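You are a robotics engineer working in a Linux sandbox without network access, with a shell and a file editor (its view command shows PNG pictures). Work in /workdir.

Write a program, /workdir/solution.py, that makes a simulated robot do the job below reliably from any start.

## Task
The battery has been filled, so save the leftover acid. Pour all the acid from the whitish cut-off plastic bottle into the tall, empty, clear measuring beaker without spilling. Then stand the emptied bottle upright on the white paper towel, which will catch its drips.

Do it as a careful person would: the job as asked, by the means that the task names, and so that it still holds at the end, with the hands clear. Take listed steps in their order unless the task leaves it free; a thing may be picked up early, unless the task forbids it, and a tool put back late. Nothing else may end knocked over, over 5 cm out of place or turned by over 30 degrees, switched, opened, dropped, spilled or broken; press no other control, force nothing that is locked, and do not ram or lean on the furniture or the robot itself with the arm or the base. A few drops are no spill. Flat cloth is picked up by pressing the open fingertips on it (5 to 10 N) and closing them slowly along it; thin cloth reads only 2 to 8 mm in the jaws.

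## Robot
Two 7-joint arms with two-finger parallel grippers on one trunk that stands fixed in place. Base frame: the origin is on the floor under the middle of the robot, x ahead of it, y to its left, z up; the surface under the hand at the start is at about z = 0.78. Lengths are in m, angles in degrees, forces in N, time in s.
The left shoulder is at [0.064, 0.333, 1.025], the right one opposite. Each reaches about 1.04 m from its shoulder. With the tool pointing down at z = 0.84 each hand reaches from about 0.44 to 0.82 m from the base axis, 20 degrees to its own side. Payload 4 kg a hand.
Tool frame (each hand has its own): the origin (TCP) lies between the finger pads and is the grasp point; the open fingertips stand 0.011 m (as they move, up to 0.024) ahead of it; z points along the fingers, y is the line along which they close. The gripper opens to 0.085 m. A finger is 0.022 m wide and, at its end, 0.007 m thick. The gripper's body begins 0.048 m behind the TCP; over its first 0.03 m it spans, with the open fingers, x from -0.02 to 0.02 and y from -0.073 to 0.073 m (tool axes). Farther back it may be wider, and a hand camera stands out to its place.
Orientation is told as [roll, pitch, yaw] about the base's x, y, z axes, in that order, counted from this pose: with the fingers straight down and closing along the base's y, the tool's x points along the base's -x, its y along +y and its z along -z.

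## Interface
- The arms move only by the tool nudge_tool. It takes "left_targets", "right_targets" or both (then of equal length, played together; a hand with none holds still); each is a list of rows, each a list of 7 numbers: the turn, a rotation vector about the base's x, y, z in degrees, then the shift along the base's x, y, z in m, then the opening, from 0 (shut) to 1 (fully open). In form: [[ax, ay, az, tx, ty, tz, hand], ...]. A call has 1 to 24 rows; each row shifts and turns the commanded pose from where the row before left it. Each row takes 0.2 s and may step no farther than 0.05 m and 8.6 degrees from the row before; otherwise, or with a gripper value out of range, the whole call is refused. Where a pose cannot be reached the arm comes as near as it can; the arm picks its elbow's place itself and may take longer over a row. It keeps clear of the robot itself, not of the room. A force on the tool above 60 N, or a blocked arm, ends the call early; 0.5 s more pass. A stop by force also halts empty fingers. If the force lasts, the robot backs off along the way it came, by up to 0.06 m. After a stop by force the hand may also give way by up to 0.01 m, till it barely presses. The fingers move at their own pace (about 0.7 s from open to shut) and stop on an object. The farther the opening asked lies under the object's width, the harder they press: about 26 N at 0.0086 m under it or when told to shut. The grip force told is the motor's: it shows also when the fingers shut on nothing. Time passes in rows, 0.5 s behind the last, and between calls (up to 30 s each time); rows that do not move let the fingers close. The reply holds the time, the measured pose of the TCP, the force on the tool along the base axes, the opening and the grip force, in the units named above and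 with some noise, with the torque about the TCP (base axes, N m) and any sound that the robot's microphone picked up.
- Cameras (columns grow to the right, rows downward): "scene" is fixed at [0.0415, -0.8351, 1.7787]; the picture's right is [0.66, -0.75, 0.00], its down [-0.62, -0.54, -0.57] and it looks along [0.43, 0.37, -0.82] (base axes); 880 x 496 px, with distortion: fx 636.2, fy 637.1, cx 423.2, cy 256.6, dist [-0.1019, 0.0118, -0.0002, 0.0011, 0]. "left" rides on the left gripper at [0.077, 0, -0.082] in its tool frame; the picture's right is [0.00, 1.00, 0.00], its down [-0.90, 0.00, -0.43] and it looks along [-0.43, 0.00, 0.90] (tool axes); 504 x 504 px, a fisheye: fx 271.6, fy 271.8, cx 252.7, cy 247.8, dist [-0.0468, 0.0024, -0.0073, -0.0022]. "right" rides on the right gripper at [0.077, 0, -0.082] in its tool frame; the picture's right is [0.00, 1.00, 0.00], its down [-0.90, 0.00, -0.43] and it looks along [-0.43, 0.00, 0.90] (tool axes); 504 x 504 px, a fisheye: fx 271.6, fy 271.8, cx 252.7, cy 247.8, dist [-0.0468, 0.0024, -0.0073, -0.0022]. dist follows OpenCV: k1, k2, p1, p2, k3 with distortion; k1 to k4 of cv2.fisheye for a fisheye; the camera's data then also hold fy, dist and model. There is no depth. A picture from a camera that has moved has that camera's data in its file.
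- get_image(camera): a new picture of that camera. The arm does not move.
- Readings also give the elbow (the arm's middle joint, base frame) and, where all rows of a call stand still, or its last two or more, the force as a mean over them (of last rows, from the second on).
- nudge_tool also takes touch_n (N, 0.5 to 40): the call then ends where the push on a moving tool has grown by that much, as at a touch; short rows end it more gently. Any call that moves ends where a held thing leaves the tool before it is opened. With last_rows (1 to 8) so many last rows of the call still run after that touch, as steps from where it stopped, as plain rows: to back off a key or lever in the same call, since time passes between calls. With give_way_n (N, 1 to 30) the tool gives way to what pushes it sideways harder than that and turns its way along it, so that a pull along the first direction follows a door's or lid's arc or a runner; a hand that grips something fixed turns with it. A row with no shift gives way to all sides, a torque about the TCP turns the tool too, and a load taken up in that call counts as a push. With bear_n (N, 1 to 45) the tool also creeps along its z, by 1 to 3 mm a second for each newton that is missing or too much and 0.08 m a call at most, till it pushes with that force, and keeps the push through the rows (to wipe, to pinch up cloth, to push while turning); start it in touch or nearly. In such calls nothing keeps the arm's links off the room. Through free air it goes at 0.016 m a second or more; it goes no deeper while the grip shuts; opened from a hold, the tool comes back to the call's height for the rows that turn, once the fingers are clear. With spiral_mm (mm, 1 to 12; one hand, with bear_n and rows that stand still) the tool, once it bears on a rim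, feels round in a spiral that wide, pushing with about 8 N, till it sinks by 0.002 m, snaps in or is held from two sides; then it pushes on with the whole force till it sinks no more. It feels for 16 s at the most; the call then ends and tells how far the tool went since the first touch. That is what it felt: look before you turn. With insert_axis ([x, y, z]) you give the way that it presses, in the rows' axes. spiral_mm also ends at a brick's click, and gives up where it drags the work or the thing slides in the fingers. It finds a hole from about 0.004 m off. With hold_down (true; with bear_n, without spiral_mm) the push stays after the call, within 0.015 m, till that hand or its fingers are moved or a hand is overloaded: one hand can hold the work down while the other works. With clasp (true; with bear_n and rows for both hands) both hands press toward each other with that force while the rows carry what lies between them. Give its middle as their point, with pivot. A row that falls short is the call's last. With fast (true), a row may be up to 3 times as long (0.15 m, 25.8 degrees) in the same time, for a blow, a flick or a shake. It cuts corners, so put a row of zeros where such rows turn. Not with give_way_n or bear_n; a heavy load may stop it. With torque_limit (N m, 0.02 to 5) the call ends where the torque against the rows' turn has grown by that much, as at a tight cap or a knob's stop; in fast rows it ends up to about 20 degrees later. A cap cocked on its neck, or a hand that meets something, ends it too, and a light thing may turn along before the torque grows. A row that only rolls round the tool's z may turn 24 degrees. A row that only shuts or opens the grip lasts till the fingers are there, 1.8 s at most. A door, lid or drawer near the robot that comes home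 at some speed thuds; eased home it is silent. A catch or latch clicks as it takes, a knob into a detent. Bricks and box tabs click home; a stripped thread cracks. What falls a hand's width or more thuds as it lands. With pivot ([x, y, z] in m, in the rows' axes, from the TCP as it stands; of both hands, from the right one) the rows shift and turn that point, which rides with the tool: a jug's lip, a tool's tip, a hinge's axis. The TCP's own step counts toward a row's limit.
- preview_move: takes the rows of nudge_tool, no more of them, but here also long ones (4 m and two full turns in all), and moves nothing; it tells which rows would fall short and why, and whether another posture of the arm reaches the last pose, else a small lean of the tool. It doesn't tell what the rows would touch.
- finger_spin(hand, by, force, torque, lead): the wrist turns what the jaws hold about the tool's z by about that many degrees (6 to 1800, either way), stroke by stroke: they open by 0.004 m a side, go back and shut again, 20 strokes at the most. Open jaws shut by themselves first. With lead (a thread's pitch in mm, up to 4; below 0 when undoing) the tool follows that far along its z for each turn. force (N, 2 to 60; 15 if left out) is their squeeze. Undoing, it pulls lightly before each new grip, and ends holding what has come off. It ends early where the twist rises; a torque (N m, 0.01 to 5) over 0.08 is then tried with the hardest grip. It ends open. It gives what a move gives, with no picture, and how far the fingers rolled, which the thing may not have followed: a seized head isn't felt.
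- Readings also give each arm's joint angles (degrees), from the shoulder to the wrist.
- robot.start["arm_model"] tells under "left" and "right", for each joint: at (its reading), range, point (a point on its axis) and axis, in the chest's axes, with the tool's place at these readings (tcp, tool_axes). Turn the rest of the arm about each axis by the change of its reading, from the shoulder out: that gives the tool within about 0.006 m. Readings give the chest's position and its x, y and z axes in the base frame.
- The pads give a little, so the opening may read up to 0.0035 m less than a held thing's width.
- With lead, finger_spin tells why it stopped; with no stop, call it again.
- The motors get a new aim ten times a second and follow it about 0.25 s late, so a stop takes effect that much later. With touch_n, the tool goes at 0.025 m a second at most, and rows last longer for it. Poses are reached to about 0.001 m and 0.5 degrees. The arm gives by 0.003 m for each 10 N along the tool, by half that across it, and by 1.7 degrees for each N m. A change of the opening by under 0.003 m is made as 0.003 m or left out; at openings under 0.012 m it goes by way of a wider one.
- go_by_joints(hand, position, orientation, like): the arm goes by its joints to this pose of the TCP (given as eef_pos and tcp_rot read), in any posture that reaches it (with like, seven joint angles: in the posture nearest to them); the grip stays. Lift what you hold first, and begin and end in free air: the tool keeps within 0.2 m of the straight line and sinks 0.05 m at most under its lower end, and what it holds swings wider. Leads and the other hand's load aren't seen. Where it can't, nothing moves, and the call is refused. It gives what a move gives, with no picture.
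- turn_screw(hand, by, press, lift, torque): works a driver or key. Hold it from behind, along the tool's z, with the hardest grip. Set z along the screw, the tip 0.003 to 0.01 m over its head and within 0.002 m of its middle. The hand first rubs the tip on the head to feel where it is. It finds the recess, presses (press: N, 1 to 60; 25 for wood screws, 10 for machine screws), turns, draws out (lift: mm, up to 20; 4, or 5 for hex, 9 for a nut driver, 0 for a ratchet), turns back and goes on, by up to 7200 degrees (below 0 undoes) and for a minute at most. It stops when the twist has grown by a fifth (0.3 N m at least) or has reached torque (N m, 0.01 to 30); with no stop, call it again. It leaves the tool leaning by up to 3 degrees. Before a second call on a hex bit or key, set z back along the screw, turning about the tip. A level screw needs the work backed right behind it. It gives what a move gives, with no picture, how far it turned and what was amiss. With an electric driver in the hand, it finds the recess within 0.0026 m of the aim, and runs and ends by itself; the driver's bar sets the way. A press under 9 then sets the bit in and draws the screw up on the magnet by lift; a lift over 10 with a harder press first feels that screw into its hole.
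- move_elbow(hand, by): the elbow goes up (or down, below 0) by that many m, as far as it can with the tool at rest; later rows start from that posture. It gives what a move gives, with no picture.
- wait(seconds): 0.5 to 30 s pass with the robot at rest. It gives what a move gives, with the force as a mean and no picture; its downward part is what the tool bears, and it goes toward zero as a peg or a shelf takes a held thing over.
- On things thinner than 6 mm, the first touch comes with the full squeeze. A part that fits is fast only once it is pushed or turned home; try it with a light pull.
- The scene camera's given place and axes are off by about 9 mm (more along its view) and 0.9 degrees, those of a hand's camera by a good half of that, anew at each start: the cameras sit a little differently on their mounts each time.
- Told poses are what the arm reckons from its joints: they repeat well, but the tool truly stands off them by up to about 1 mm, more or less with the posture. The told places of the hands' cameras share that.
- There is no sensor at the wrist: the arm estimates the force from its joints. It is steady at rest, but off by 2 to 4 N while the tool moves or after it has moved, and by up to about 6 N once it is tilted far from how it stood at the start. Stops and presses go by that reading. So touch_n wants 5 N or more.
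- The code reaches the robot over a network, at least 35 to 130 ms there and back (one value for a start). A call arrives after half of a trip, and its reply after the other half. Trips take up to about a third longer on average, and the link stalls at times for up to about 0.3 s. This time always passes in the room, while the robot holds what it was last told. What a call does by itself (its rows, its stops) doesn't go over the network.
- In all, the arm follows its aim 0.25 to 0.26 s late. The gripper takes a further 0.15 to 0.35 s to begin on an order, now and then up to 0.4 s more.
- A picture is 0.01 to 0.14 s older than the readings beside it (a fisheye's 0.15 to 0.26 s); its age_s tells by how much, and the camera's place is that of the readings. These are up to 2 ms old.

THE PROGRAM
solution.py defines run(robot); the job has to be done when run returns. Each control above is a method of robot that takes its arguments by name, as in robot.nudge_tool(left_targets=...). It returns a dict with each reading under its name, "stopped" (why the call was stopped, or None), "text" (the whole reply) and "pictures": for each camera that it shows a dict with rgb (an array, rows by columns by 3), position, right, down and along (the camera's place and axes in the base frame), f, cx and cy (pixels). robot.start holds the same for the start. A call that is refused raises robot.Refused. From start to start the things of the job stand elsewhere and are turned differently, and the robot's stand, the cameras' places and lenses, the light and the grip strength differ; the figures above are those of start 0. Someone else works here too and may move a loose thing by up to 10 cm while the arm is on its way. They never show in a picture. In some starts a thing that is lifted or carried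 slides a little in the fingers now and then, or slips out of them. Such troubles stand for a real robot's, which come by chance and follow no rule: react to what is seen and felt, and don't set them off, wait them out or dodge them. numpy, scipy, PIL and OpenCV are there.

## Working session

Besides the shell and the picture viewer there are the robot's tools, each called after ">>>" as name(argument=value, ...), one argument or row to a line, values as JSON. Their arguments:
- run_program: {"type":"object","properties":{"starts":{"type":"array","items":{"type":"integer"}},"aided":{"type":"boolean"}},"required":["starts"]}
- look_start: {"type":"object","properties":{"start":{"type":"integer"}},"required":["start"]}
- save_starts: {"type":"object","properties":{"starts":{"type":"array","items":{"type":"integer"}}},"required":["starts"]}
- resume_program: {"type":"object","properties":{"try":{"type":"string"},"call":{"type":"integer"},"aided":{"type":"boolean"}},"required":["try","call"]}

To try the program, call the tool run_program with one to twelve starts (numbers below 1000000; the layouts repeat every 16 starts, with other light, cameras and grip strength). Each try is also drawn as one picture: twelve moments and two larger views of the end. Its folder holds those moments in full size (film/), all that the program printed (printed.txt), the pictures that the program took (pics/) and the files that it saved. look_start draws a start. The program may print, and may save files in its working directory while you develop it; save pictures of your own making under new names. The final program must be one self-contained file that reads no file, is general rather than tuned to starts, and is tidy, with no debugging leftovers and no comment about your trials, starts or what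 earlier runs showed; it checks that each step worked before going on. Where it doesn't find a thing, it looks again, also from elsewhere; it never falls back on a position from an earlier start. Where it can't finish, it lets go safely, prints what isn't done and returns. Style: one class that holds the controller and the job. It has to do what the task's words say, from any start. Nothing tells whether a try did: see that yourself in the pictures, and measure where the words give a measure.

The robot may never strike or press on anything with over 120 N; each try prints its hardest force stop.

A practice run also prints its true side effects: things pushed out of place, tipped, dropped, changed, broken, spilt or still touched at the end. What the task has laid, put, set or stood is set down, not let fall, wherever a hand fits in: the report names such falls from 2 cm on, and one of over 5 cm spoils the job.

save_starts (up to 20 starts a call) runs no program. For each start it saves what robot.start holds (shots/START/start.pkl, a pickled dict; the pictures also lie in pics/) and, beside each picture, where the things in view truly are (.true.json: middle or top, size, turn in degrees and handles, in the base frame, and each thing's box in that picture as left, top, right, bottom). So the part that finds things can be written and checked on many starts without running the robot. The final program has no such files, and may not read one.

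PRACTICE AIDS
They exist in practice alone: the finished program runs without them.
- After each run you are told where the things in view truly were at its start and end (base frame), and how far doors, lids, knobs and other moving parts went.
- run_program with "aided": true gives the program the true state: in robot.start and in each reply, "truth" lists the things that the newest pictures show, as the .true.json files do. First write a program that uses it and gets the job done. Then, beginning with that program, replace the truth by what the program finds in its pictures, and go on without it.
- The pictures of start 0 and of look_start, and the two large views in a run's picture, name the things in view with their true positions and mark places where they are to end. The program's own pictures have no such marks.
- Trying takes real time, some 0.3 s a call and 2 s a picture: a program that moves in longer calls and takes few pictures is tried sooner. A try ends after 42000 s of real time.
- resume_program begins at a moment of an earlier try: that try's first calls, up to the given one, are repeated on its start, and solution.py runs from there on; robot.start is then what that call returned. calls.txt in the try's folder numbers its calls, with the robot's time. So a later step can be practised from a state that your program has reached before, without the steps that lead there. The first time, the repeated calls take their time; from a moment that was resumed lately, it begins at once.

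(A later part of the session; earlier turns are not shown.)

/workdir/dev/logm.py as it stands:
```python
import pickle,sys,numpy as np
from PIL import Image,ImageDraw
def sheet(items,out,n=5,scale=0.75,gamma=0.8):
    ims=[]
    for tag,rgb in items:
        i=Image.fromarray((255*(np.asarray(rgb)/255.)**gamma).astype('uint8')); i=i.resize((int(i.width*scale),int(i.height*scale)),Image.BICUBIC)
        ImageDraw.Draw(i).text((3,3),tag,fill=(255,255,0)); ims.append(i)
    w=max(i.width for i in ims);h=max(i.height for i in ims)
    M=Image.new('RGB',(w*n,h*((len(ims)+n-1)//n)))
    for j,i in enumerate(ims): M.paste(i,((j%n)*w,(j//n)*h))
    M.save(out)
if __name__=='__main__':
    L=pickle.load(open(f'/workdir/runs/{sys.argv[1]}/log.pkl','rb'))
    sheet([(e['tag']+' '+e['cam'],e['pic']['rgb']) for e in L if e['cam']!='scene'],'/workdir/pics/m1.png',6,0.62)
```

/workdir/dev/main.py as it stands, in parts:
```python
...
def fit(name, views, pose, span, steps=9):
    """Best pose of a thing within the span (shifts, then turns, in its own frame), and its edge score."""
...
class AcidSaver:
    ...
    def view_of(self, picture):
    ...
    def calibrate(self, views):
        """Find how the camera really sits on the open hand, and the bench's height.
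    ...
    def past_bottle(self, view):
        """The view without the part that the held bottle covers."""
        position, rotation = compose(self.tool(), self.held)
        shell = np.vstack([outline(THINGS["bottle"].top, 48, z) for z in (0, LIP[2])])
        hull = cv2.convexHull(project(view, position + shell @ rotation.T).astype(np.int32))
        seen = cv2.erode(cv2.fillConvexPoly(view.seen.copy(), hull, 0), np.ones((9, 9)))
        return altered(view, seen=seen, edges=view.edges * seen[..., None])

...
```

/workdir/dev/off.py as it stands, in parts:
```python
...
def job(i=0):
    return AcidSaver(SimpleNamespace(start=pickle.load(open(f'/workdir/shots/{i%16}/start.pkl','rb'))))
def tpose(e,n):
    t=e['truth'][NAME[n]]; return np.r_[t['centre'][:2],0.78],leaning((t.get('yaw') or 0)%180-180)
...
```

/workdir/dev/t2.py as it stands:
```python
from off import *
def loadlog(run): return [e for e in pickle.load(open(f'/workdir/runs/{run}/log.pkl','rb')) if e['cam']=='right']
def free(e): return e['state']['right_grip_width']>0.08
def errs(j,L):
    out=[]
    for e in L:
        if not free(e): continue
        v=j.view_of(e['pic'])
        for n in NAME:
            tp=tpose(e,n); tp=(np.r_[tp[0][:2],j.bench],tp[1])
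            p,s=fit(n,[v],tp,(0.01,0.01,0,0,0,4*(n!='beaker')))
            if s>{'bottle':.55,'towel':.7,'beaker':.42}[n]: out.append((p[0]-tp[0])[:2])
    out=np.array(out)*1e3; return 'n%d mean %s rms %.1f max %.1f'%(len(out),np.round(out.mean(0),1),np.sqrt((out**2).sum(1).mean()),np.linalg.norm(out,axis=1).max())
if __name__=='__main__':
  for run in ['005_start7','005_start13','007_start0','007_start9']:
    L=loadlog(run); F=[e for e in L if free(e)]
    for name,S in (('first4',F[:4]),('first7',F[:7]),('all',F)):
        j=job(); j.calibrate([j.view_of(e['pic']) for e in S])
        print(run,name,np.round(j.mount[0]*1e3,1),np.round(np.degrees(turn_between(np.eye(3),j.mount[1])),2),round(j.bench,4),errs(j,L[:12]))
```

>>> run_program(
  starts=[18,20,22,27],
  aided=true,
)

```text
start 18: the program ran to its end; ended at 153 s after 77 calls; force stops 0; side effects: none; picture: runs/008_start18/film.png
truly, at the start (base frame, m): cut-off plastic bottle middle [0.416, -0.447, 0.843], turned 25.0 degrees; tall measuring beaker middle [0.336, -0.674, 0.84], turned -48.0 degrees; white paper towel middle [0.38, -0.18, 0.781], its own corners [[0.318, -0.115, 0.783], [0.318, -0.245, 0.784], [0.442, -0.245, 0.78], [0.442, -0.116, 0.782]], 100% lying open; blue T-handle wrench middle [0.664, -0.167, 0.786], turned -114.0 degrees; white business card middle [0.568, -0.243, 0.78], turned 0.0 degrees
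truly, at the end (base frame, m): cut-off plastic bottle middle [0.381, -0.179, 0.843], turned 108.0 degrees; tall measuring beaker middle [0.336, -0.674, 0.84], turned -48.0 degrees; white paper towel middle [0.38, -0.18, 0.781], its own corners [[0.318, -0.115, 0.783], [0.318, -0.245, 0.784], [0.442, -0.245, 0.78], [0.442, -0.116, 0.782]], 100% lying open; red flux brush middle [0.651, 0.396, 0.793], turned -37.0 degrees; wallet flap middle [0.636, 0.272, 0.795], turned to -0.0 degrees (shut 0.0, open 178.0); red flux brush middle [0.66, 0.423, 0.793], turned -36.0 degrees; black wallet middle [0.636, 0.272, 0.788], turned -115.0 degrees; voltmeter clip middle [0.622, -0.72, 0.785], turned 5.0 degrees; voltmeter clip jaw middle [0.621, -0.73, 0.785], turned to -0.0 degrees (shut 0.0, open 27.0); tarnished steel ruler middle [0.618, -0.55, 0.781], turned -91.0 degrees; black meter lead middle [0.551, -0.872, 0.783]; dark green tea tin middle [0.794, 0.391, 0.868], turned -90.0 degrees; red test probe middle [0.639, -0.773, 0.788], turned -8.0 degrees
truly, parts that move: wallet flap turns from 0 (shut) to 178 (open) degrees: -0 at the start, -0 to -0 on the way, -0 at the end; voltmeter clip jaw turns from 0 (shut) to 27 (open) degrees: -0 at the start, -0 to -0 on the way, -0 at the end; wide syringe plunger slides from 0 (shut) to 42 (open) mm: -0 at the start, -0 to -0 on the way, -0 at the end; tweezers arm turns from 0 (shut) to 5 (open) degrees: -0 at the start, -0 to -0 on the way, -0 at the end; thin syringe plunger slides from 0 (shut) to 57 (open) mm: -0 at the start, -0 to -0 on the way, -0 at the end; voltmeter dial turns from 0 (shut) to 55 (open) degrees: 0 at the start, 0 to 0 on the way, 0 at the end
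cal [ 0.2 -4.2 -3.6] 0.7789 [3 bot 0.77/0.34  e1] [3 tow 0.88/0.46  e1] [3 bea 0.62/0.17  e1] plan [-155, -95, 0.0] [4 bot 0.75/0.36 d1 e1] [4 bea 0.69/0.22 d1 e1] [5 bot 0.71/0.30 d0 e1] down z0.8772   MOVED 61.8 cut-off p [0.418, -0.448, 0.852] [0.417, -0.448, 0.843] 85.0 85.0
[8 bot 0.76/0.33 d1 e1] plan True [9 bot 0.87/0.50 d1 e0] [9 bea 0.53/0.18 d1 e2] [10 bot 0.75/0.41 d2 e2] [11 bot 0.65/0.42 d2 e2] plan [-106, 1] [14 bea 0.50/0.25 d1 e1] [15 bea 0.56/0.16 d2 e1] stream False plan [-70, 1] [23 tow 0.60/0.36 d0 e1] down z0.8415   MOVED 147.3 cut-off p [0.381, -0.179, 0.858] [0.381, -0.179, 0.843] 108.0 108.0
[25 bot 0.68/0.33 d1 e2] [25 tow 0.81/0.46 d1 e1] Done: the acid is in the beaker and the bottle stands on the towel.
t 147.3

start 20: the program ran to its end; ended at 110 s after 57 calls; force stops 0; side effects: none; picture: runs/008_start20/film.png
truly, at the start (base frame, m): cut-off plastic bottle middle [0.299, -0.313, 0.843], turned -78.0 degrees; tall measuring beaker middle [0.467, -0.456, 0.84], turned -143.0 degrees; white paper towel middle [0.38, -0.13, 0.781], its own corners [[0.318, -0.065, 0.783], [0.318, -0.195, 0.784], [0.442, -0.195, 0.78], [0.442, -0.066, 0.782]], 100% lying open; tarnished steel ruler middle [0.618, -0.5, 0.781], turned -91.0 degrees; white business card middle [0.568, -0.193, 0.78], turned 0.0 degrees
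truly, at the end (base frame, m): cut-off plastic bottle middle [0.38, -0.129, 0.843], turned -70.0 degrees; tall measuring beaker middle [0.467, -0.456, 0.84], turned -143.0 degrees; white paper towel middle [0.38, -0.13, 0.781], its own corners [[0.318, -0.065, 0.783], [0.318, -0.195, 0.784], [0.442, -0.195, 0.78], [0.442, -0.066, 0.782]], 100% lying open; tarnished steel ruler middle [0.618, -0.5, 0.781], turned -91.0 degrees; blue and yellow business card middle [0.568, -0.249, 0.78], turned 0.0 degrees; wide syringe plunger middle [0.7, -0.459, 0.788], slid to -0.0 (shut 0.0, open 0.042); bright steel ruler middle [0.698, -0.481, 0.78], turned 172.0 degrees; wide syringe middle [0.733, -0.461, 0.787], turned -4.0 degrees; wallet flap middle [0.636, 0.322, 0.795], turned to -0.0 degrees (shut 0.0, open 178.0); red precision screwdriver middle [0.753, -0.42, 0.787], turned -158.0 degrees; white business card middle [0.568, -0.193, 0.78], turned 0.0 degrees; black wallet middle [0.636, 0.322, 0.788], turned -115.0 degrees; red flux brush middle [0.651, 0.446, 0.793], turned -37.0 degrees; voltmeter clip middle [0.622, -0.67, 0.785], turned 5.0 degrees; voltmeter clip jaw middle [0.621, -0.68, 0.785], turned to -0.0 degrees (shut 0.0, open 27.0); chrome tweezers middle [0.753, -0.487, 0.785], turned 0.0 degrees
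truly, parts that move: wallet flap turns from 0 (shut) to 178 (open) degrees: -0 at the start, -0 to -0 on the way, -0 at the end; voltmeter clip jaw turns from 0 (shut) to 27 (open) degrees: -0 at the start, -0 to -0 on the way, -0 at the end; wide syringe plunger slides from 0 (shut) to 42 (open) mm: -0 at the start, -0 to -0 on the way, -0 at the end; tweezers arm turns from 0 (shut) to 5 (open) degrees: -0 at the start, -0 to -0 on the way, -0 at the end
cal [ 1.9  1.4 -2.8] 0.7812 [3 bot 0.81/0.31  e1] [3 tow 0.76/0.66  e5] [3 bea 0.55/0.16  e1] plan True [4 bot 0.86/0.40 d1 e0] [4 bea 0.52/0.27 d3 e4] [5 bot 0.82/0.29 d1 e1] [6 bot 0.69/0.37 d1 e2] <7 SLID 0.77 [ 3.6 -1.7] -0.4> plan [-82, 1] [9 bea 0.40/0.15 d2 e4] [10 bea 0.52/0.21 d3 e1] <17 SLID 0.65 [1.4 3.2] -3.9> stream False plan [-70, 1] <18 SLID 0.73 [-4.   4.9] -0.8> [18 tow 0.71/0.40 d7 e2] <19 SLID 0.64 [-3.   4.9] -2.7> down z0.8367   MOVED 104.7 cut-off p [0.378, -0.125, 0.863] [0.38, -0.129, 0.843] -70.0 -70.0
[20 bot 0.58/0.31 d2 e1] [20 tow 0.80/0.45 d1 e1] Done: the acid is in the beaker and the bottle stands on the towel.
t 104.7

start 22: the program ran to its end; ended at 108 s after 57 calls; force stops 0; side effects: none; picture: runs/008_start22/film.png
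truly, at the start (base frame, m): cut-off plastic bottle middle [0.35, -0.428, 0.843], turned 102.0 degrees; tall measuring beaker middle [0.395, -0.558, 0.84], turned 59.0 degrees; white paper towel middle [0.38, -0.13, 0.781], its own corners [[0.318, -0.065, 0.783], [0.318, -0.195, 0.784], [0.442, -0.195, 0.78], [0.442, -0.066, 0.782]], 100% lying open; white business card middle [0.568, -0.193, 0.78], turned 0.0 degrees; blue T-handle wrench middle [0.664, -0.117, 0.786], turned -114.0 degrees; open motorcycle battery middle [0.711, -0.153, 0.824], turned -91.0 degrees; blue and yellow business card middle [0.568, -0.249, 0.78], turned 0.0 degrees
truly, at the end (base frame, m): cut-off plastic bottle middle [0.38, -0.128, 0.843], turned 111.0 degrees; tall measuring beaker middle [0.395, -0.558, 0.84], turned 59.0 degrees; white paper towel middle [0.38, -0.13, 0.781], its own corners [[0.318, -0.065, 0.783], [0.318, -0.195, 0.784], [0.442, -0.195, 0.78], [0.442, -0.066, 0.782]], 100% lying open; tarnished steel ruler middle [0.618, -0.5, 0.781], turned -91.0 degrees; wallet flap middle [0.636, 0.322, 0.795], turned to -0.0 degrees (shut 0.0, open 178.0); voltmeter clip middle [0.622, -0.67, 0.785], turned 5.0 degrees; voltmeter clip jaw middle [0.621, -0.68, 0.785], turned to -0.0 degrees (shut 0.0, open 27.0); black wallet middle [0.636, 0.322, 0.788], turned -115.0 degrees; red flux brush middle [0.651, 0.446, 0.793], turned -37.0 degrees; red flux brush middle [0.66, 0.473, 0.793], turned -36.0 degrees; red test probe middle [0.639, -0.723, 0.788], turned -8.0 degrees; wide syringe plunger middle [0.7, -0.459, 0.788], slid to -0.0 (shut 0.0, open 0.042); bright steel ruler middle [0.698, -0.481, 0.78], turned 172.0 degrees; dark green tea tin middle [0.794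, 0.441, 0.868], turned -90.0 degrees; black meter lead middle [0.551, -0.822, 0.783]; white glue tube cap middle [0.727, 0.267, 0.795], turned -105.0 degrees
truly, parts that move: wallet flap turns from 0 (shut) to 178 (open) degrees: -0 at the start, -0 to -0 on the way, -0 at the end; voltmeter clip jaw turns from 0 (shut) to 27 (open) degrees: -0 at the start, -0 to -0 on the way, -0 at the end; wide syringe plunger slides from 0 (shut) to 42 (open) mm: -0 at the start, -0 to -0 on the way, -0 at the end; tweezers arm turns from 0 (shut) to 5 (open) degrees: -0 at the start, -0 to -0 on the way, -0 at the end
cal [ 7.3 -3.9  0.9] 0.7802 [3 bot 0.85/0.36  e1] [3 tow 0.91/0.48  e2] [3 bea 0.61/0.13  e1] plan True [4 bot 0.88/0.36 d1 e1] [4 bea 0.57/0.19 d1 e1] [5 bot 0.79/0.32 d1 e2] [6 bot 0.76/0.32 d0 e2] plan [-90, 1] [9 bea 0.58/0.14 d2 e3] [10 bea 0.69/0.20 d2 e1] stream False plan [-70, 1] [18 tow 0.56/0.36 d3 e1] down z0.8423   MOVED 102.9 cut-off p [0.381, -0.128, 0.857] [0.38, -0.128, 0.843] 111.0 111.0
[20 bot 0.63/0.30 d1 e2] [20 tow 0.84/0.45 d2 e1] Done: the acid is in the beaker and the bottle stands on the towel.
t 102.9

start 27: the program ran to its end; ended at 193 s after 101 calls; force stops 0; side effects: none; picture: runs/008_start27/film.png
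truly, at the start (base frame, m): cut-off plastic bottle middle [0.333, -0.348, 0.843], turned -178.0 degrees; tall measuring beaker middle [0.373, -0.488, 0.84], turned -175.0 degrees; white paper towel middle [0.38, -0.18, 0.781], its own corners [[0.318, -0.115, 0.783], [0.318, -0.245, 0.784], [0.442, -0.245, 0.78], [0.442, -0.116, 0.782]], 100% lying open; tarnished steel ruler middle [0.618, -0.55, 0.781], turned -91.0 degrees; blue and yellow business card middle [0.568, -0.299, 0.78], turned 0.0 degrees
truly, at the end (base frame, m): cut-off plastic bottle middle [0.38, -0.18, 0.843], turned 100.0 degrees; tall measuring beaker middle [0.373, -0.488, 0.84], turned -175.0 degrees; white paper towel middle [0.38, -0.18, 0.781], its own corners [[0.318, -0.115, 0.783], [0.318, -0.245, 0.784], [0.442, -0.245, 0.78], [0.442, -0.116, 0.782]], 100% lying open; tarnished steel ruler middle [0.618, -0.55, 0.781], turned -91.0 degrees; blue and yellow business card middle [0.568, -0.299, 0.78], turned 0.0 degrees; red flux brush middle [0.651, 0.396, 0.793], turned -37.0 degrees; wallet flap middle [0.636, 0.272, 0.795], turned to -0.0 degrees (shut 0.0, open 178.0); red flux brush middle [0.66, 0.423, 0.793], turned -36.0 degrees; black wallet middle [0.636, 0.272, 0.788], turned -115.0 degrees; white business card middle [0.568, -0.243, 0.78], turned 0.0 degrees; dark green tea tin middle [0.794, 0.391, 0.868], turned -90.0 degrees; wide syringe plunger middle [0.7, -0.509, 0.788], slid to -0.0 (shut 0.0, open 0.042); bright steel ruler middle [0.698, -0.531, 0.78], turned 172.0 degrees
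truly, parts that move: wallet flap turns from 0 (shut) to 178 (open) degrees: -0 at the start, -0 to -0 on the way, -0 at the end; voltmeter clip jaw turns from 0 (shut) to 27 (open) degrees: -0 at the start, -0 to -0 on the way, -0 at the end; wide syringe plunger slides from 0 (shut) to 42 (open) mm: -0 at the start, -0 to -0 on the way, -0 at the end
cal [ -2.1   0.5 -11. ] 0.7781 [3 bot 0.75/0.36  e1] [3 tow 0.72/0.43  e1] [3 bea 0.67/0.16  e0] plan [3, -85, 0.0] [4 bot 0.74/0.39 d1 e1] [4 bea 0.71/0.16 d1 e1] [5 bot 0.61/0.34 d0 e1] Starting over: the arm has not reached its aim
down z0.8771 [9 bot 0.74/0.36 d2 e1] [9 tow 0.73/0.42 d0 e0] [9 bea 0.66/0.16 d1 e0] plan [4, -85, 0.0] [10 bot 0.73/0.37 d1 e2] [10 bea 0.69/0.15 d1 e1] [11 bot 0.65/0.34 d0 e2] down z0.8770 [14 bot 0.70/0.40 d2 e1] plan True [15 bot 0.80/0.41 d2 e1] [15 bea 0.66/0.22 d0 e1] [16 bot 0.62/0.40 d2 e3] [17 bot 0.55/0.34 d6 e8] <18 SLID 0.75 [-5.4  0.5] 0.2> plan [-82, 1] [20 bea 0.57/0.18 d2 e3] [21 bea 0.69/0.17 d2 e1] stream False plan [-80, 1] [29 tow 0.58/0.40 d1 e1] <30 SLID 0.58 [2.8 1. ] -3.3> down z0.8417   MOVED 188.2 cut-off p [0.38, -0.18, 0.856] [0.38, -0.18, 0.843] 100.0 100.0
[31 bot 0.60/0.38 d1 e1] [31 tow 0.78/0.42 d1 e0] Done: the acid is in the beaker and the bottle stands on the towel.
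t 188.2
```

```bash
cd /workdir/dev; python3 logm.py 008_start27; sed -n 1,40p ../runs/008_start27/calls.txt | cut -c1-220; python3 - <<'E'
from t2 import *
L=loadlog('008_start27')
for e in L[:20]: s=e['state']; print(e['tag'],s['time_s'],s['right_eef_pos'],s['right_tcp_rot'],s['right_joint angles'],s['right_grip_width'],s['right_finger_force'])
print(job().robot.start['arm_model']['right']['range'])
E
```

```text
1 3.4 s nudge_tool
2 6.8 s go_by_joints
3 8.2 s nudge_tool
4 8.3 s get_image
5 11.2 s nudge_tool
6 11.3 s get_image
7 13.9 s nudge_tool
8 14.0 s get_image
9 21.9 s preview_move
10 26.2 s nudge_tool
11 26.3 s get_image
12 28.5 s nudge_tool
13 28.6 s get_image
14 30.4 s nudge_tool
15 35.5 s nudge_tool
16 36.7 s nudge_tool
17 37.7 s nudge_tool
18 39.8 s nudge_tool
19 39.9 s get_image
20 41.8 s nudge_tool
21 43.2 s nudge_tool
22 46.0 s nudge_tool
23 47.2 s nudge_tool
24 48.0 s nudge_tool
25 50.4 s nudge_tool
26 52.2 s nudge_tool
27 59.7 s go_by_joints
28 61.1 s nudge_tool
29 61.2 s get_image
30 64.0 s nudge_tool
31 64.1 s get_image
32 66.8 s nudge_tool
33 66.9 s get_image
34 72.0 s preview_move
35 76.3 s nudge_tool
36 76.4 s get_image
37 78.5 s nudge_tool
38 78.6 s get_image
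39 80.5 s nudge_tool
40 85.5 s nudge_tool
start 0.0 [0.4211, -0.4645, 1.1513] [0.0, -0.1, 0.0] [24.2, 13.3, 59.6, 77.8, -11.5, 95.2, -146.3] 0.0852 0.0
survey1 8.2 [0.4002, -0.3602, 1.1208] [-0.1, 0.2, 44.7] [-0.9, 3.7, 4.6, 89.0, -0.1, 87.4, -129.8] 0.0852 0.0
survey2 11.2 [0.4197, -0.5498, 1.0996] [0.2, 9.9, 100.3] [-21.2, 10.4, 5.6, 85.9, 7.2, 78.1, -54.2] 0.0852 0.0
survey3 13.9 [0.3798, -0.2999, 1.0602] [-0.3, 38.1, 84.5] [40.8, 15.6, 10.0, 98.1, 27.4, 90.6, -131.6] 0.0852 0.1
approach4 26.2 [0.3338, -0.3476, 0.9777] [-0.2, 0.2, -176.6] [21.0, -0.5, 25.2, 120.7, 0.0, 59.6, 7.6] 0.0852 0.1
approach5 28.5 [0.332, -0.3478, 0.9281] [0.3, -0.3, -177.5] [19.9, 4.7, 25.4, 126.7, -2.2, 49.3, 9.4] 0.0852 0.1
grasp6 39.8 [0.3325, -0.3485, 0.8766] [-0.1, 0.2, -177.5] [20.4, 11.9, 29.0, 132.5, -9.8, 37.3, 18.3] 0.0688 24.3
survey7 61.1 [0.4, -0.3604, 1.1175] [0.1, 0.0, 45.0] [1.5, 3.6, 7.5, 89.6, -0.5, 86.9, -129.0] 0.0848 0.1
survey8 64.0 [0.42, -0.5496, 1.0983] [-0.3, 9.7, 99.9] [-15.5, 10.2, 12.9, 86.4, 5.3, 77.5, -52.9] 0.0848 0.1
survey9 66.8 [0.3796, -0.2998, 1.0581] [0.1, 38.1, 85.3] [46.7, 15.9, 17.6, 98.7, 26.2, 89.2, -129.3] 0.0848 0.1
approach10 76.3 [0.3349, -0.3483, 0.9784] [0.4, 0.1, -176.8] [28.7, -0.6, 32.4, 120.6, 0.8, 59.7, 6.5] 0.0848 0.0
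approach11 78.5 [0.3335, -0.3482, 0.9281] [-0.1, 0.3, -176.8] [26.4, 4.6, 33.2, 127.1, -3.5, 48.7, 12.1] 0.0848 0.0
grasp12 89.6 [0.334, -0.349, 0.8765] [0.0, -0.2, -177.3] [26.5, 12.9, 36.5, 132.0, -12.3, 38.3, 21.7] 0.0684 24.7
turn_bot13 96.4 [0.3329, -0.3485, 0.8849] [0.0, -0.1, 94.9] [44.0, 14.7, 58.3, 132.0, -19.1, 41.7, -57.2] 0.0684 18.0
turn_bot14 104.2 [0.3334, -0.3487, 0.9776] [0.0, -0.2, 94.9] [56.3, -2.0, 60.3, 121.3, 1.7, 59.7, -81.9] 0.0852 0.0
approach15 107.2 [0.3275, -0.291, 0.9783] [-0.1, 39.9, 96.1] [77.1, 17.8, 42.1, 118.8, 24.2, 70.0, -131.0] 0.0852 0.0
approach16 110.2 [0.3227, -0.2346, 0.8683] [0.3, 75.3, 95.3] [81.3, 63.6, 34.7, 103.7, 17.6, 78.4, -144.3] 0.0852 0.2
approach17 112.3 [0.3251, -0.2765, 0.8406] [-0.4, 75.0, 97.3] [81.1, 66.4, 34.8, 111.3, 19.3, 67.1, -147.1] 0.0852 0.1
grasp18 119.4 [0.3359, -0.3465, 0.8398] [0.8, 75.0, 97.3] [76.2, 67.3, 37.7, 119.8, 23.8, 55.5, -148.3] 0.068 16.9
pick_up19 121.6 [0.3371, -0.3521, 0.8536] [0.0, 74.9, 96.6] [76.3, 65.5, 39.1, 121.3, 25.0, 55.1, -147.8] 0.068 16.4
[[-175.0, 175.0], [-126.0, 126.0], [-175.0, 175.0], [2.0, 145.0], [-175.0, 175.0], [-117.0, 117.0], [-175.0, 175.0]]
```

View /workdir/pics/m1.png

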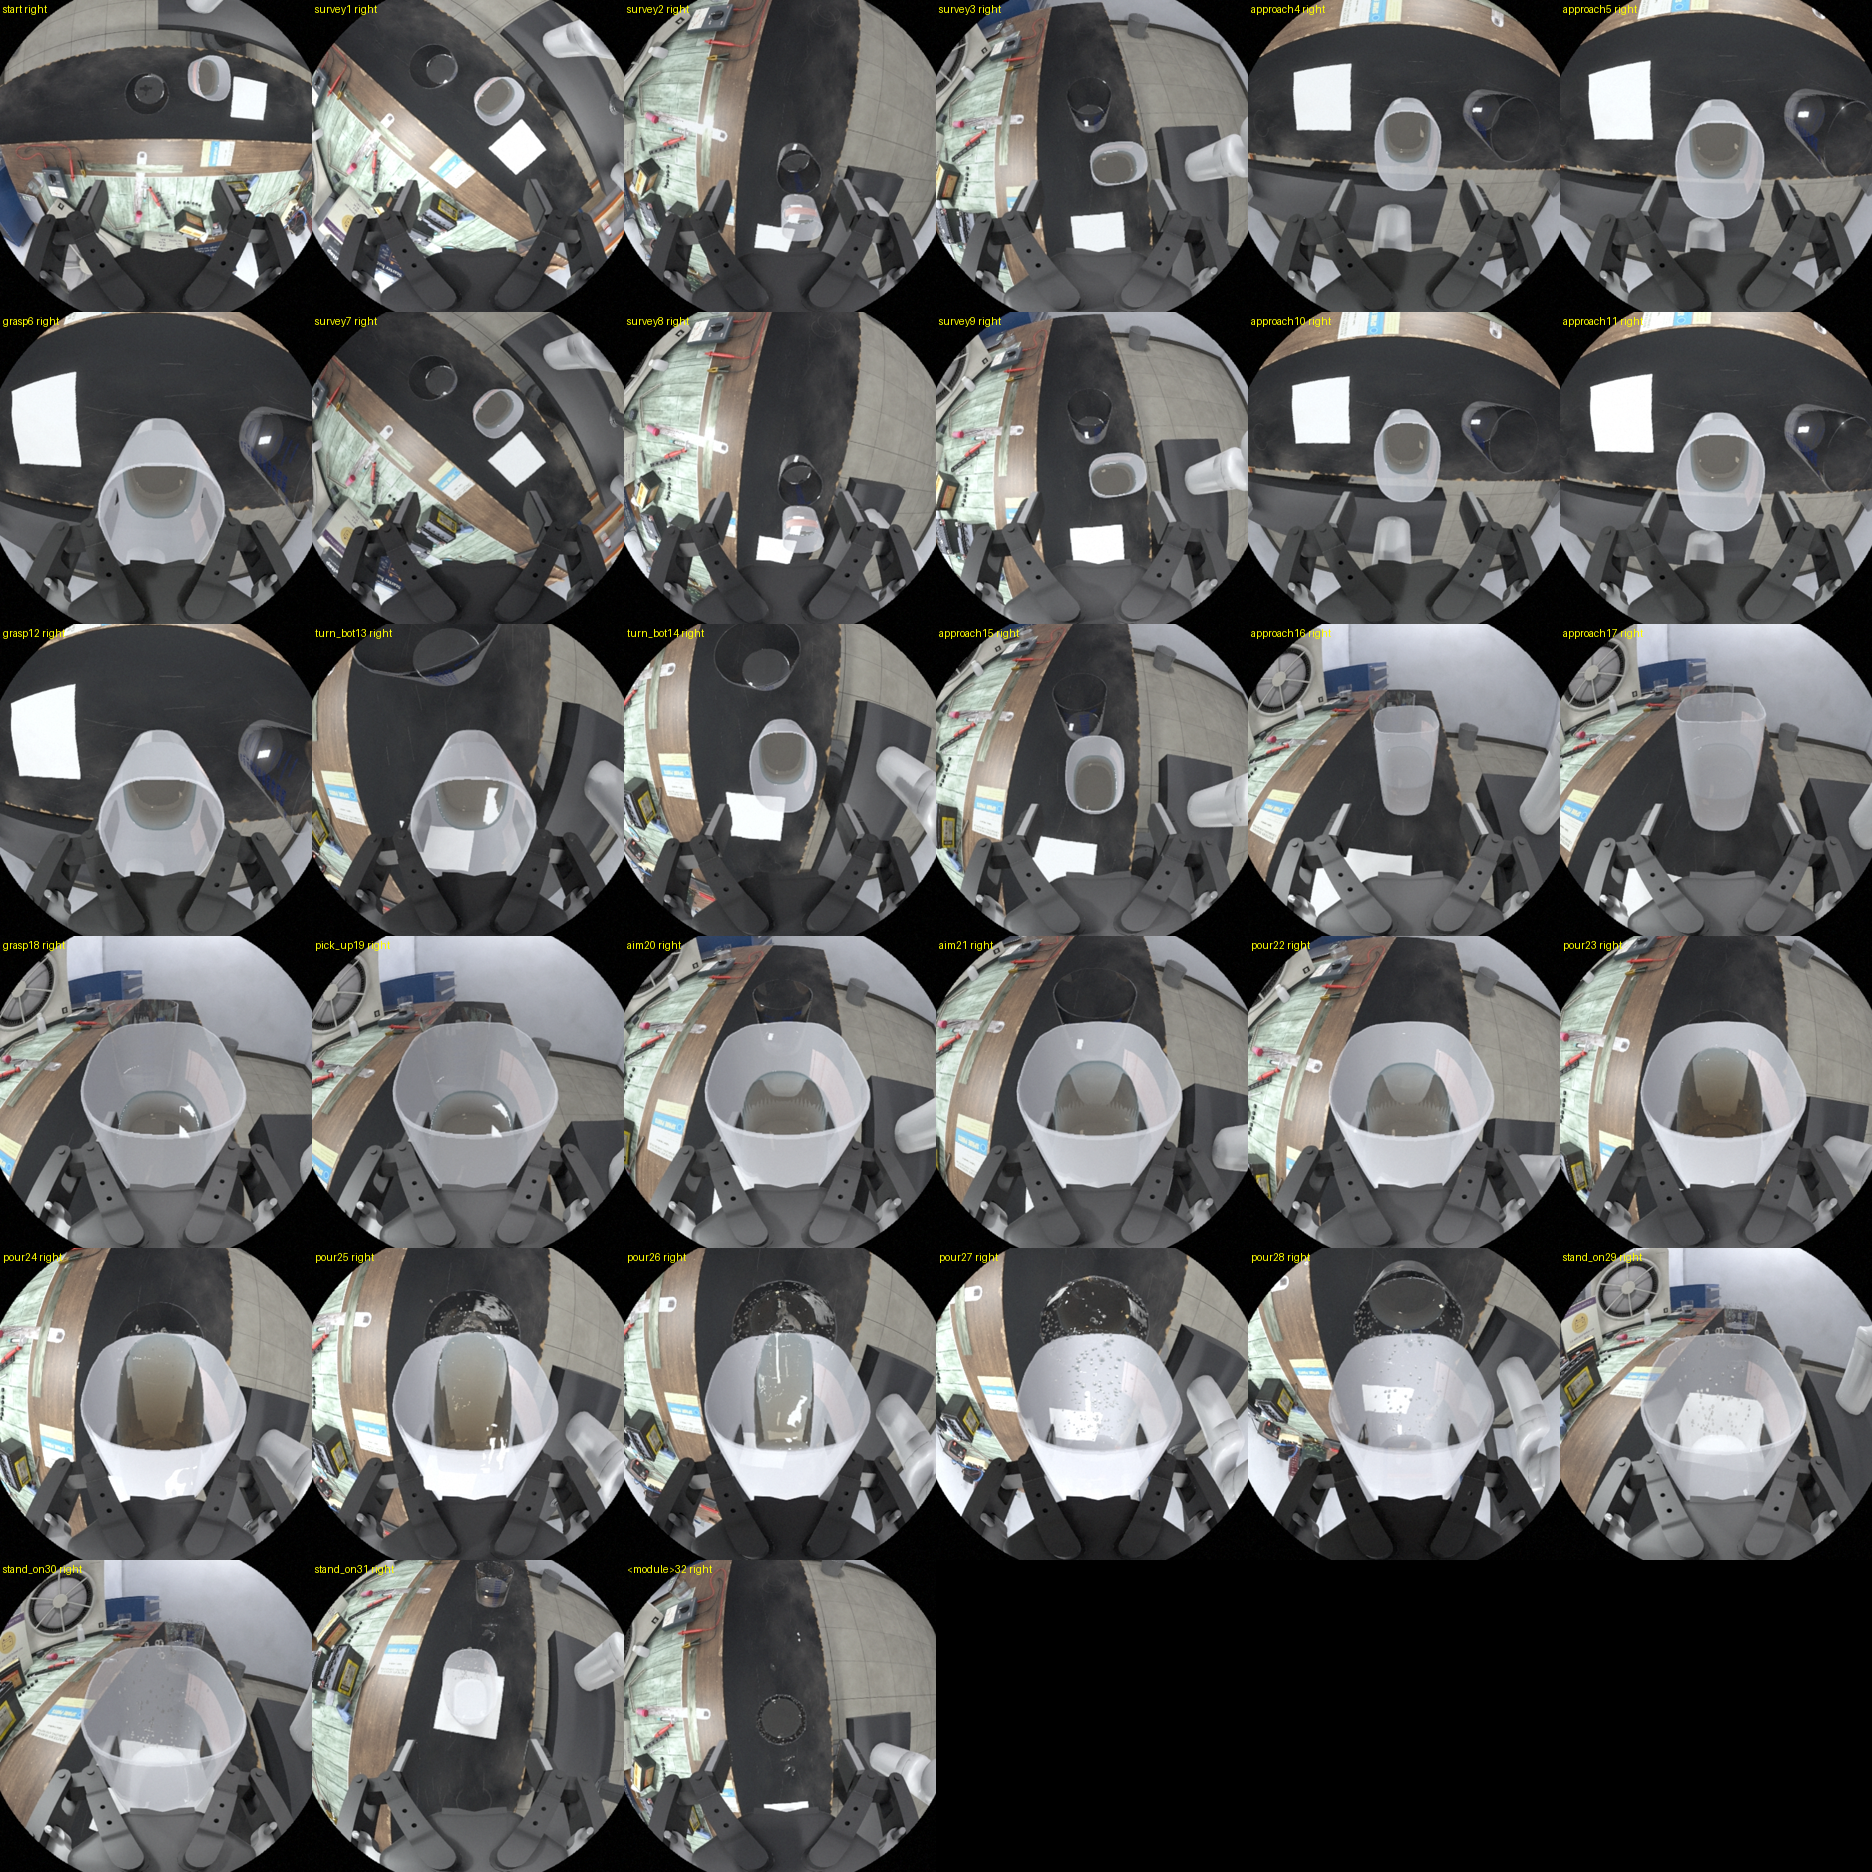

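```bash
cd /workdir; cat > solution.py <<'E'
def run(robot):
    print(robot.start["text"])
    print(robot.wait(seconds=1)["text"])
    r=robot.nudge_tool(right_targets=[[0,0,0,0,0,0,0.063/0.085]]*2); print(r["text"])
    r=robot.nudge_tool(right_targets=[[0,0,0,0,0,0.002,0.063/0.085]]*4); print(r["text"])
E
```

```text
(no output)
```

>>> resume_program(
  try="008_start27",
  call=20,
)

```text
start 27: the program ran to its end; ended at 46 s after 3 calls; force stops 0; side effects: acid jug is still touched; picture: runs/009_start27/film.png
truly, at the start (base frame, m): cut-off plastic bottle middle [0.333, -0.348, 0.843], turned -178.0 degrees; tall measuring beaker middle [0.373, -0.488, 0.84], turned -175.0 degrees; white paper towel middle [0.38, -0.18, 0.781], its own corners [[0.318, -0.115, 0.783], [0.318, -0.245, 0.784], [0.442, -0.245, 0.78], [0.442, -0.116, 0.782]], 100% lying open; tarnished steel ruler middle [0.618, -0.55, 0.781], turned -91.0 degrees; blue and yellow business card middle [0.568, -0.299, 0.78], turned 0.0 degrees
truly, at the end (base frame, m): cut-off plastic bottle middle [0.333, -0.349, 0.855], turned -178.0 degrees; tall measuring beaker middle [0.373, -0.488, 0.84], turned -175.0 degrees; white paper towel middle [0.38, -0.18, 0.781], its own corners [[0.318, -0.115, 0.783], [0.318, -0.245, 0.784], [0.442, -0.245, 0.78], [0.442, -0.116, 0.782]], 100% lying open; blue and yellow business card middle [0.568, -0.299, 0.78], turned 0.0 degrees; white business card middle [0.568, -0.243, 0.78], turned 0.0 degrees; tarnished steel ruler middle [0.618, -0.55, 0.781], turned -91.0 degrees; red flux brush middle [0.651, 0.396, 0.793], turned -37.0 degrees; wallet flap middle [0.636, 0.272, 0.795], turned to -0.0 degrees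 (shut 0.0, open 178.0); red flux brush middle [0.66, 0.423, 0.793], turned -36.0 degrees; black wallet middle [0.636, 0.272, 0.788], turned -115.0 degrees; open motorcycle battery middle [0.711, -0.203, 0.824], turned -91.0 degrees; bright steel ruler middle [0.698, -0.531, 0.78], turned 172.0 degrees; dark green tea tin middle [0.794, 0.391, 0.868], turned -90.0 degrees; blue T-handle wrench middle [0.664, -0.167, 0.786], turned -114.0 degrees; red precision screwdriver middle [0.753, -0.47, 0.787], turned -158.0 degrees
truly, parts that move: wallet flap turns from 0 (shut) to 178 (open) degrees: -0 at the start, -0 to -0 on the way, -0 at the end; voltmeter clip jaw turns from 0 (shut) to 27 (open) degrees: -0 at the start, -0 to -0 on the way, -0 at the end
.0]
chest position: [-0.0002, -0.0, 1.0249]
chest axes: [[1.0, 0.0, 0.0], [0.0, 1.0, 0.0], [0.0, 0.0, 1.0]]
time_s: 43.4
left_eef_pos: [0.5037, 0.3633, 1.1653]
left_tcp_rot: [-0.1, 0.0, 53.0]
left_contact_force: [-0.9, 1.7, 1.1]
left_mean force: [-0.88, 1.7, 1.12]
left_torque: [-0.26, -0.12, 0.01]
left_grip_width: 0.0852
left_finger_force: 0.1
left_joint angles: [8.0, 18.7, 19.9, 62.5, -6.4, 99.6, 136.8]
left_elbow: [0.1972, 0.3172, 1.4232]
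right_eef_pos: [0.3315, -0.3486, 0.8798]
right_tcp_rot: [-0.1, 0.2, -177.5]
right_contact_force: [-0.5, 0.4, -3.2]
right_mean force: [-0.44, 0.33, -3.28]
right_torque: [-0.16, 0.05, 0.06]
right_grip_width: 0.068
right_finger_force: 22.6
right_joint angles: [20.7, 11.2, 29.2, 132.3, -9.1, 38.1, 17.7]
right_elbow: [0.142, -0.3059, 1.4368]
chest position: [-0.0002, -0.0, 1.0249]
chest axes: [[1.0, 0.0, 0.0], [0.0, 1.0, 0.0], [0.0, 0.0, 1.0]]
time_s: 44.4
left_eef_pos: [0.5037, 0.3633, 1.1653]
left_tcp_rot: [-0.1, 0.0, 53.0]
left_contact_force: [-0.9, 1.7, 1.1]
left_mean force: [-0.9, 1.72, 1.09]
left_torque: [-0.28, -0.11, 0.01]
left_grip_width: 0.0852
left_finger_force: 0.0
left_joint angles: [8.0, 18.7, 19.9, 62.5, -6.4, 99.6, 136.8]
left_elbow: [0.1972, 0.3172, 1.4232]
right_eef_pos: [0.3315, -0.3485, 0.8798]
right_tcp_rot: [-0.2, 0.2, -177.5]
right_contact_force: [-0.4, 0.2, -3.1]
right_mean force: [-0.42, 0.33, -3.27]
right_torque: [-0.14, 0.05, 0.05]
right_grip_width: 0.068
right_finger_force: 22.9
right_joint angles: [20.7, 11.2, 29.2, 132.3, -9.1, 38.1, 17.7]
right_elbow: [0.142, -0.3059, 1.4368]
right joints allow a turn about the tool's z of: [280.0, -170.0]
chest position: [-0.0002, -0.0, 1.0249]
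chest axes: [[1.0, 0.0, 0.0], [0.0, 1.0, 0.0], [0.0, 0.0, 1.0]]
time_s: 45.8
left_eef_pos: [0.5037, 0.3633, 1.1653]
left_tcp_rot: [-0.1, 0.0, 53.0]
left_contact_force: [-0.9, 1.7, 1.0]
left_torque: [-0.27, -0.11, 0.01]
left_grip_width: 0.0852
left_finger_force: 0.1
left_joint angles: [8.0, 18.7, 19.9, 62.5, -6.4, 99.6, 136.8]
left_elbow: [0.1972, 0.3172, 1.4232]
right_eef_pos: [0.3317, -0.3486, 0.8899]
right_tcp_rot: [-0.2, 0.2, -177.5]
right_contact_force: [0.3, 0.8, -3.7]
right_torque: [-0.33, 0.14, 0.28]
right_grip_width: 0.068
right_finger_force: 22.7
right_joint angles: [21.4, 9.7, 29.5, 131.3, -7.7, 40.3, 16.1]
right_elbow: [0.131, -0.309, 1.4391]
right joints allow a turn about the tool's z of: [280.0, -170.0]
chest position: [-0.0002, -0.0, 1.0249]
chest axes: [[1.0, 0.0, 0.0], [0.0, 1.0, 0.0], [0.0, 0.0, 1.0]]
```

```bash
cd /workdir/dev; cat > t12.py <<'E'
from t2 import *
R={}
for run in ['007_start0','007_start9','008_start18','008_start20','008_start22','008_start27']:
    L=loadlog(run); F=[e for e in L if free(e)][:4]; j=job(); j.state=F[-1]['state']; j.calibrate([j.view_of(e['pic']) for e in F])
    for e in L:
        if not free(e) or not e['tag'].startswith(('approach','turn','stand')): continue
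        v=j.view_of(e['pic']); tp=tpose(e,'bottle'); t0=(np.r_[tp[0][:2],j.bench],tp[1])
        p,s=fit('bottle',[v],t0,(0.008,0.008,0,0,0,8))
        q,s2=fit('bottle',[v],p,(0.008,0.003,0.003,0,0,2))
        f=lambda p:'%5.1f %5.1f %5.1f'%(*((p[0]-tp[0])@tp[1]*1e3),)
        print(run[4:],'%10s'%e['tag'],'h%.3f'%(v.origin[2]-.78),'%.2f'%s,f(p),'| %.2f'%s2,f(q))
E
python3 t12.py
```

```text
start0  approach4 h0.308 0.81   0.5  -0.2  -0.7 | 0.88   0.0  -0.3   1.6
start0  approach5 h0.184 0.67   1.3  -0.2  -0.7 | 0.71  -0.0  -0.4   0.5
start0  approach6 h0.156 0.62   0.7  -0.9  -0.7 | 0.68   0.0  -1.0   0.3
start9  approach4 h0.276 0.81   0.9  -1.8  -0.3 | 0.84   0.4  -1.8  -1.7
start9  approach5 h0.227 0.71   0.2  -1.1  -0.3 | 0.71   0.2  -1.3  -0.7
start9  turn_bot8 h0.276 0.67   4.1  -0.4  -0.3 | 0.72   2.1  -0.8  -3.4
start9  approach9 h0.309 0.84   2.8  -0.3  -0.3 | 0.88   2.4  -0.3   1.8
start9 approach10 h0.186 0.59   5.3  -0.2  -0.3 | 0.76   1.6   0.9   3.0
start9 approach11 h0.157 0.53   2.7  -0.0  -0.3 | 0.68   1.3   1.3   2.0
start9 approach26 h0.277 0.63   4.0   1.1  -0.3 | 0.71   3.3   0.6  -4.2
start9 approach27 h0.226 0.71   3.1   1.8  -0.3 | 0.75   2.7   0.9  -2.3
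start9 turn_bot30 h0.277 0.66   3.0  -1.6  -0.3 | 0.70   1.6  -1.3  -2.9
start9 approach31 h0.309 0.83   2.2  -1.1  -0.3 | 0.84   2.0  -1.0   0.8
start9 approach32 h0.185 0.64   4.2  -0.9  -0.3 | 0.77   0.7   0.2   2.3
start9 approach33 h0.159 0.59   2.2  -0.4  -0.3 | 0.69   1.1   0.3   1.3
start9 stand_on38 h0.153 0.48   3.7  -1.0  -0.3 | 0.53   2.3   0.2   1.7
start9 stand_on39 h0.318 0.65   3.3   0.4  -0.3 | 0.65   2.9   0.3   0.5
start18  approach4 h0.283 0.75  -0.9  -0.4  -1.1 | 0.79  -0.4  -0.1   1.1
start18  approach5 h0.231 0.71  -0.7   0.2  -1.1 | 0.76  -0.3   0.3   0.9
start18  turn_bot8 h0.282 0.76  -1.0   0.2  -1.1 | 0.84  -0.2   0.3   1.4
start18  approach9 h0.315 0.87   0.0   0.2  -1.1 | 0.91  -0.7   0.2   1.2
start18 approach10 h0.190 0.75   2.0   0.2  -1.1 | 0.83  -0.0   0.1   0.6
start18 approach11 h0.163 0.65   1.1   1.7  -1.1 | 0.74   0.5   0.8   0.5
start18 stand_on25 h0.325 0.68   1.3   0.9  -1.1 | 0.69   0.6   0.9   0.9
start20  approach4 h0.315 0.86  -0.2  -0.4   1.2 | 0.87  -0.3  -0.4   1.8
start20  approach5 h0.188 0.82  -1.1  -0.6   1.2 | 0.82  -1.1  -0.6   1.1
start20  approach6 h0.159 0.68  -1.4  -1.2   1.2 | 0.73  -0.9  -0.4   0.1
start20 stand_on20 h0.325 0.58   0.9  -0.2   1.2 | 0.58   0.7  -0.3   1.5
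start22  approach4 h0.313 0.88   0.5  -0.6   0.2 | 0.89   0.3  -0.7   1.2
start22  approach5 h0.187 0.79   1.2  -0.9   0.2 | 0.80   0.5  -0.9   0.8
start22  approach6 h0.161 0.76   1.2  -1.1   0.2 | 0.77   1.0  -1.1   0.4
start22 stand_on20 h0.321 0.63   0.8   1.6   0.2 | 0.63   0.8   1.6   0.2
start27  approach4 h0.290 0.74   1.1  -0.2  -1.9 | 0.82   0.3  -0.4   0.8
start27  approach5 h0.240 0.61   1.1   0.2  -1.9 | 0.77   0.4  -0.2   0.9
start27 approach10 h0.291 0.73   1.5  -0.4  -1.9 | 0.82   0.5  -0.5   0.9
start27 approach11 h0.241 0.65   1.5  -0.2  -1.9 | 0.79   0.8  -0.5   0.6
start27 turn_bot14 h0.289 0.70  -0.5  -0.6  -1.9 | 0.75   0.1  -0.1   1.2
start27 approach15 h0.321 0.80   1.0  -0.4  -1.9 | 0.88  -0.2  -0.4   1.9
start27 approach16 h0.190 0.62   2.5  -1.6  -1.9 | 0.80  -0.4  -0.4   1.0
start27 approach17 h0.163 0.55   7.6   2.5  -1.9 | 0.76   0.0   0.1   0.6
start27 stand_on31 h0.329 0.60   1.1   0.5  -1.9 | 0.62   0.1   0.3   0.3
```

```bash
cd /workdir/dev; cat > t13.py <<'E'
from t2 import *
for run in ['007_start0','007_start9','008_start18','008_start20','008_start22','008_start27']:
    L=loadlog(run); F=[e for e in L if free(e)][:4]; j=job(); j.state=F[-1]['state']; j.calibrate([j.view_of(e['pic']) for e in F])
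    for e in L:
        if not e['tag'].startswith(('aim','stand')) or free(e): continue
        n='beaker' if e['tag'].startswith('aim') else 'towel'
        j.state=e['state']; j.held=e['held']; v=j.view_of(e['pic']); v=j.past_bottle(v) if n=='beaker' else v; tp=tpose(e,n); t0=(np.r_[tp[0][:2],j.bench],tp[1])
        p,s=fit(n,[v],t0,(0.008,0.008,0,0,0,8*(n!='beaker')))
        q,s2=fit(n,[v],p,(0.006,0.006,0.003,0,0,2*(n!='beaker')))
        f=lambda p:'%5.1f %5.1f %5.1f'%(*((p[0]-tp[0])*1e3),)
        print(run[4:],'%10s'%e['tag'],'h%.3f'%(v.origin[2]-.78),'%.2f'%s,f(p),'| %.2f'%s2,f(q))
E
python3 t13.py
```

```text
start0       aim9 h0.253 0.61  -0.3  -0.5  -0.7 | 0.62   0.5   0.3   0.8
start0      aim10 h0.230 0.69  -0.9  -0.7  -0.7 | 0.70  -0.4   0.1   0.4
start0 stand_on18 h0.240 0.70  -0.9  -0.2  -0.7 | 0.71  -0.7  -0.1   0.2
start0 stand_on19 h0.177 0.55  -1.2  -0.5  -0.7 | 0.57  -0.9   0.7   0.6
start9      aim14 h0.255 0.56   1.2  -4.9  -0.3 | 0.60   1.7  -0.7   3.0
start9      aim15 h0.232 0.53   0.3  -3.7  -0.3 | 0.58   0.9  -1.9   1.8
start9 stand_on36 h0.241 0.73   1.5  -4.2  -0.3 | 0.73   1.5  -4.2  -0.7
start9 stand_on37 h0.170 0.52  -0.2  -4.2  -0.3 | 0.52  -0.2  -4.1  -0.0
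start18      aim14 h0.261 0.50   0.5   1.2  -1.1 | 0.53   2.0   4.6   2.0
start18      aim15 h0.238 0.54  -0.4  -1.1  -1.1 | 0.62   1.6   3.1   2.5
start18 stand_on23 h0.175 0.60   1.3   0.4  -1.1 | 0.61   1.4   0.0  -1.6
start18 stand_on24 h0.177 0.49   2.0   0.5  -1.1 | 0.52   1.9  -0.9  -3.2
start20       aim9 h0.264 0.41  -2.5   2.7   1.2 | 0.44  -3.1   6.7   4.0
start20      aim10 h0.241 0.52  -0.8  -0.1   1.2 | 0.56  -2.3   4.4   3.8
start20 stand_on18 h0.182 0.71  -0.5   1.4   1.2 | 0.71  -0.5   1.3   0.9
start20 stand_on19 h0.177 0.52   0.3   1.1   1.2 | 0.55   0.1   3.0   2.9
start22       aim9 h0.257 0.59  -0.6  -2.3   0.2 | 0.60  -0.6   0.1   2.2
start22      aim10 h0.235 0.71  -1.1  -0.6   0.2 | 0.71  -1.1  -0.3   0.5
start22 stand_on18 h0.175 0.56   1.0   0.9   0.2 | 0.57   1.5   0.3  -0.9
start22 stand_on19 h0.175 0.43   1.6   0.3   0.2 | 0.48   3.9  -3.1  -4.4
start27      aim20 h0.262 0.57   0.2  -2.5  -1.9 | 0.61  -0.4   1.8   1.9
start27      aim21 h0.239 0.69   0.5  -1.1  -1.9 | 0.74   0.2   0.9   0.8
start27 stand_on29 h0.176 0.58  -0.2  -1.1  -1.9 | 0.58  -0.2  -0.9  -1.3
start27 stand_on30 h0.175 0.34  -8.0  -0.3  -1.9 | 0.38  -7.5  -2.6  -5.1
```

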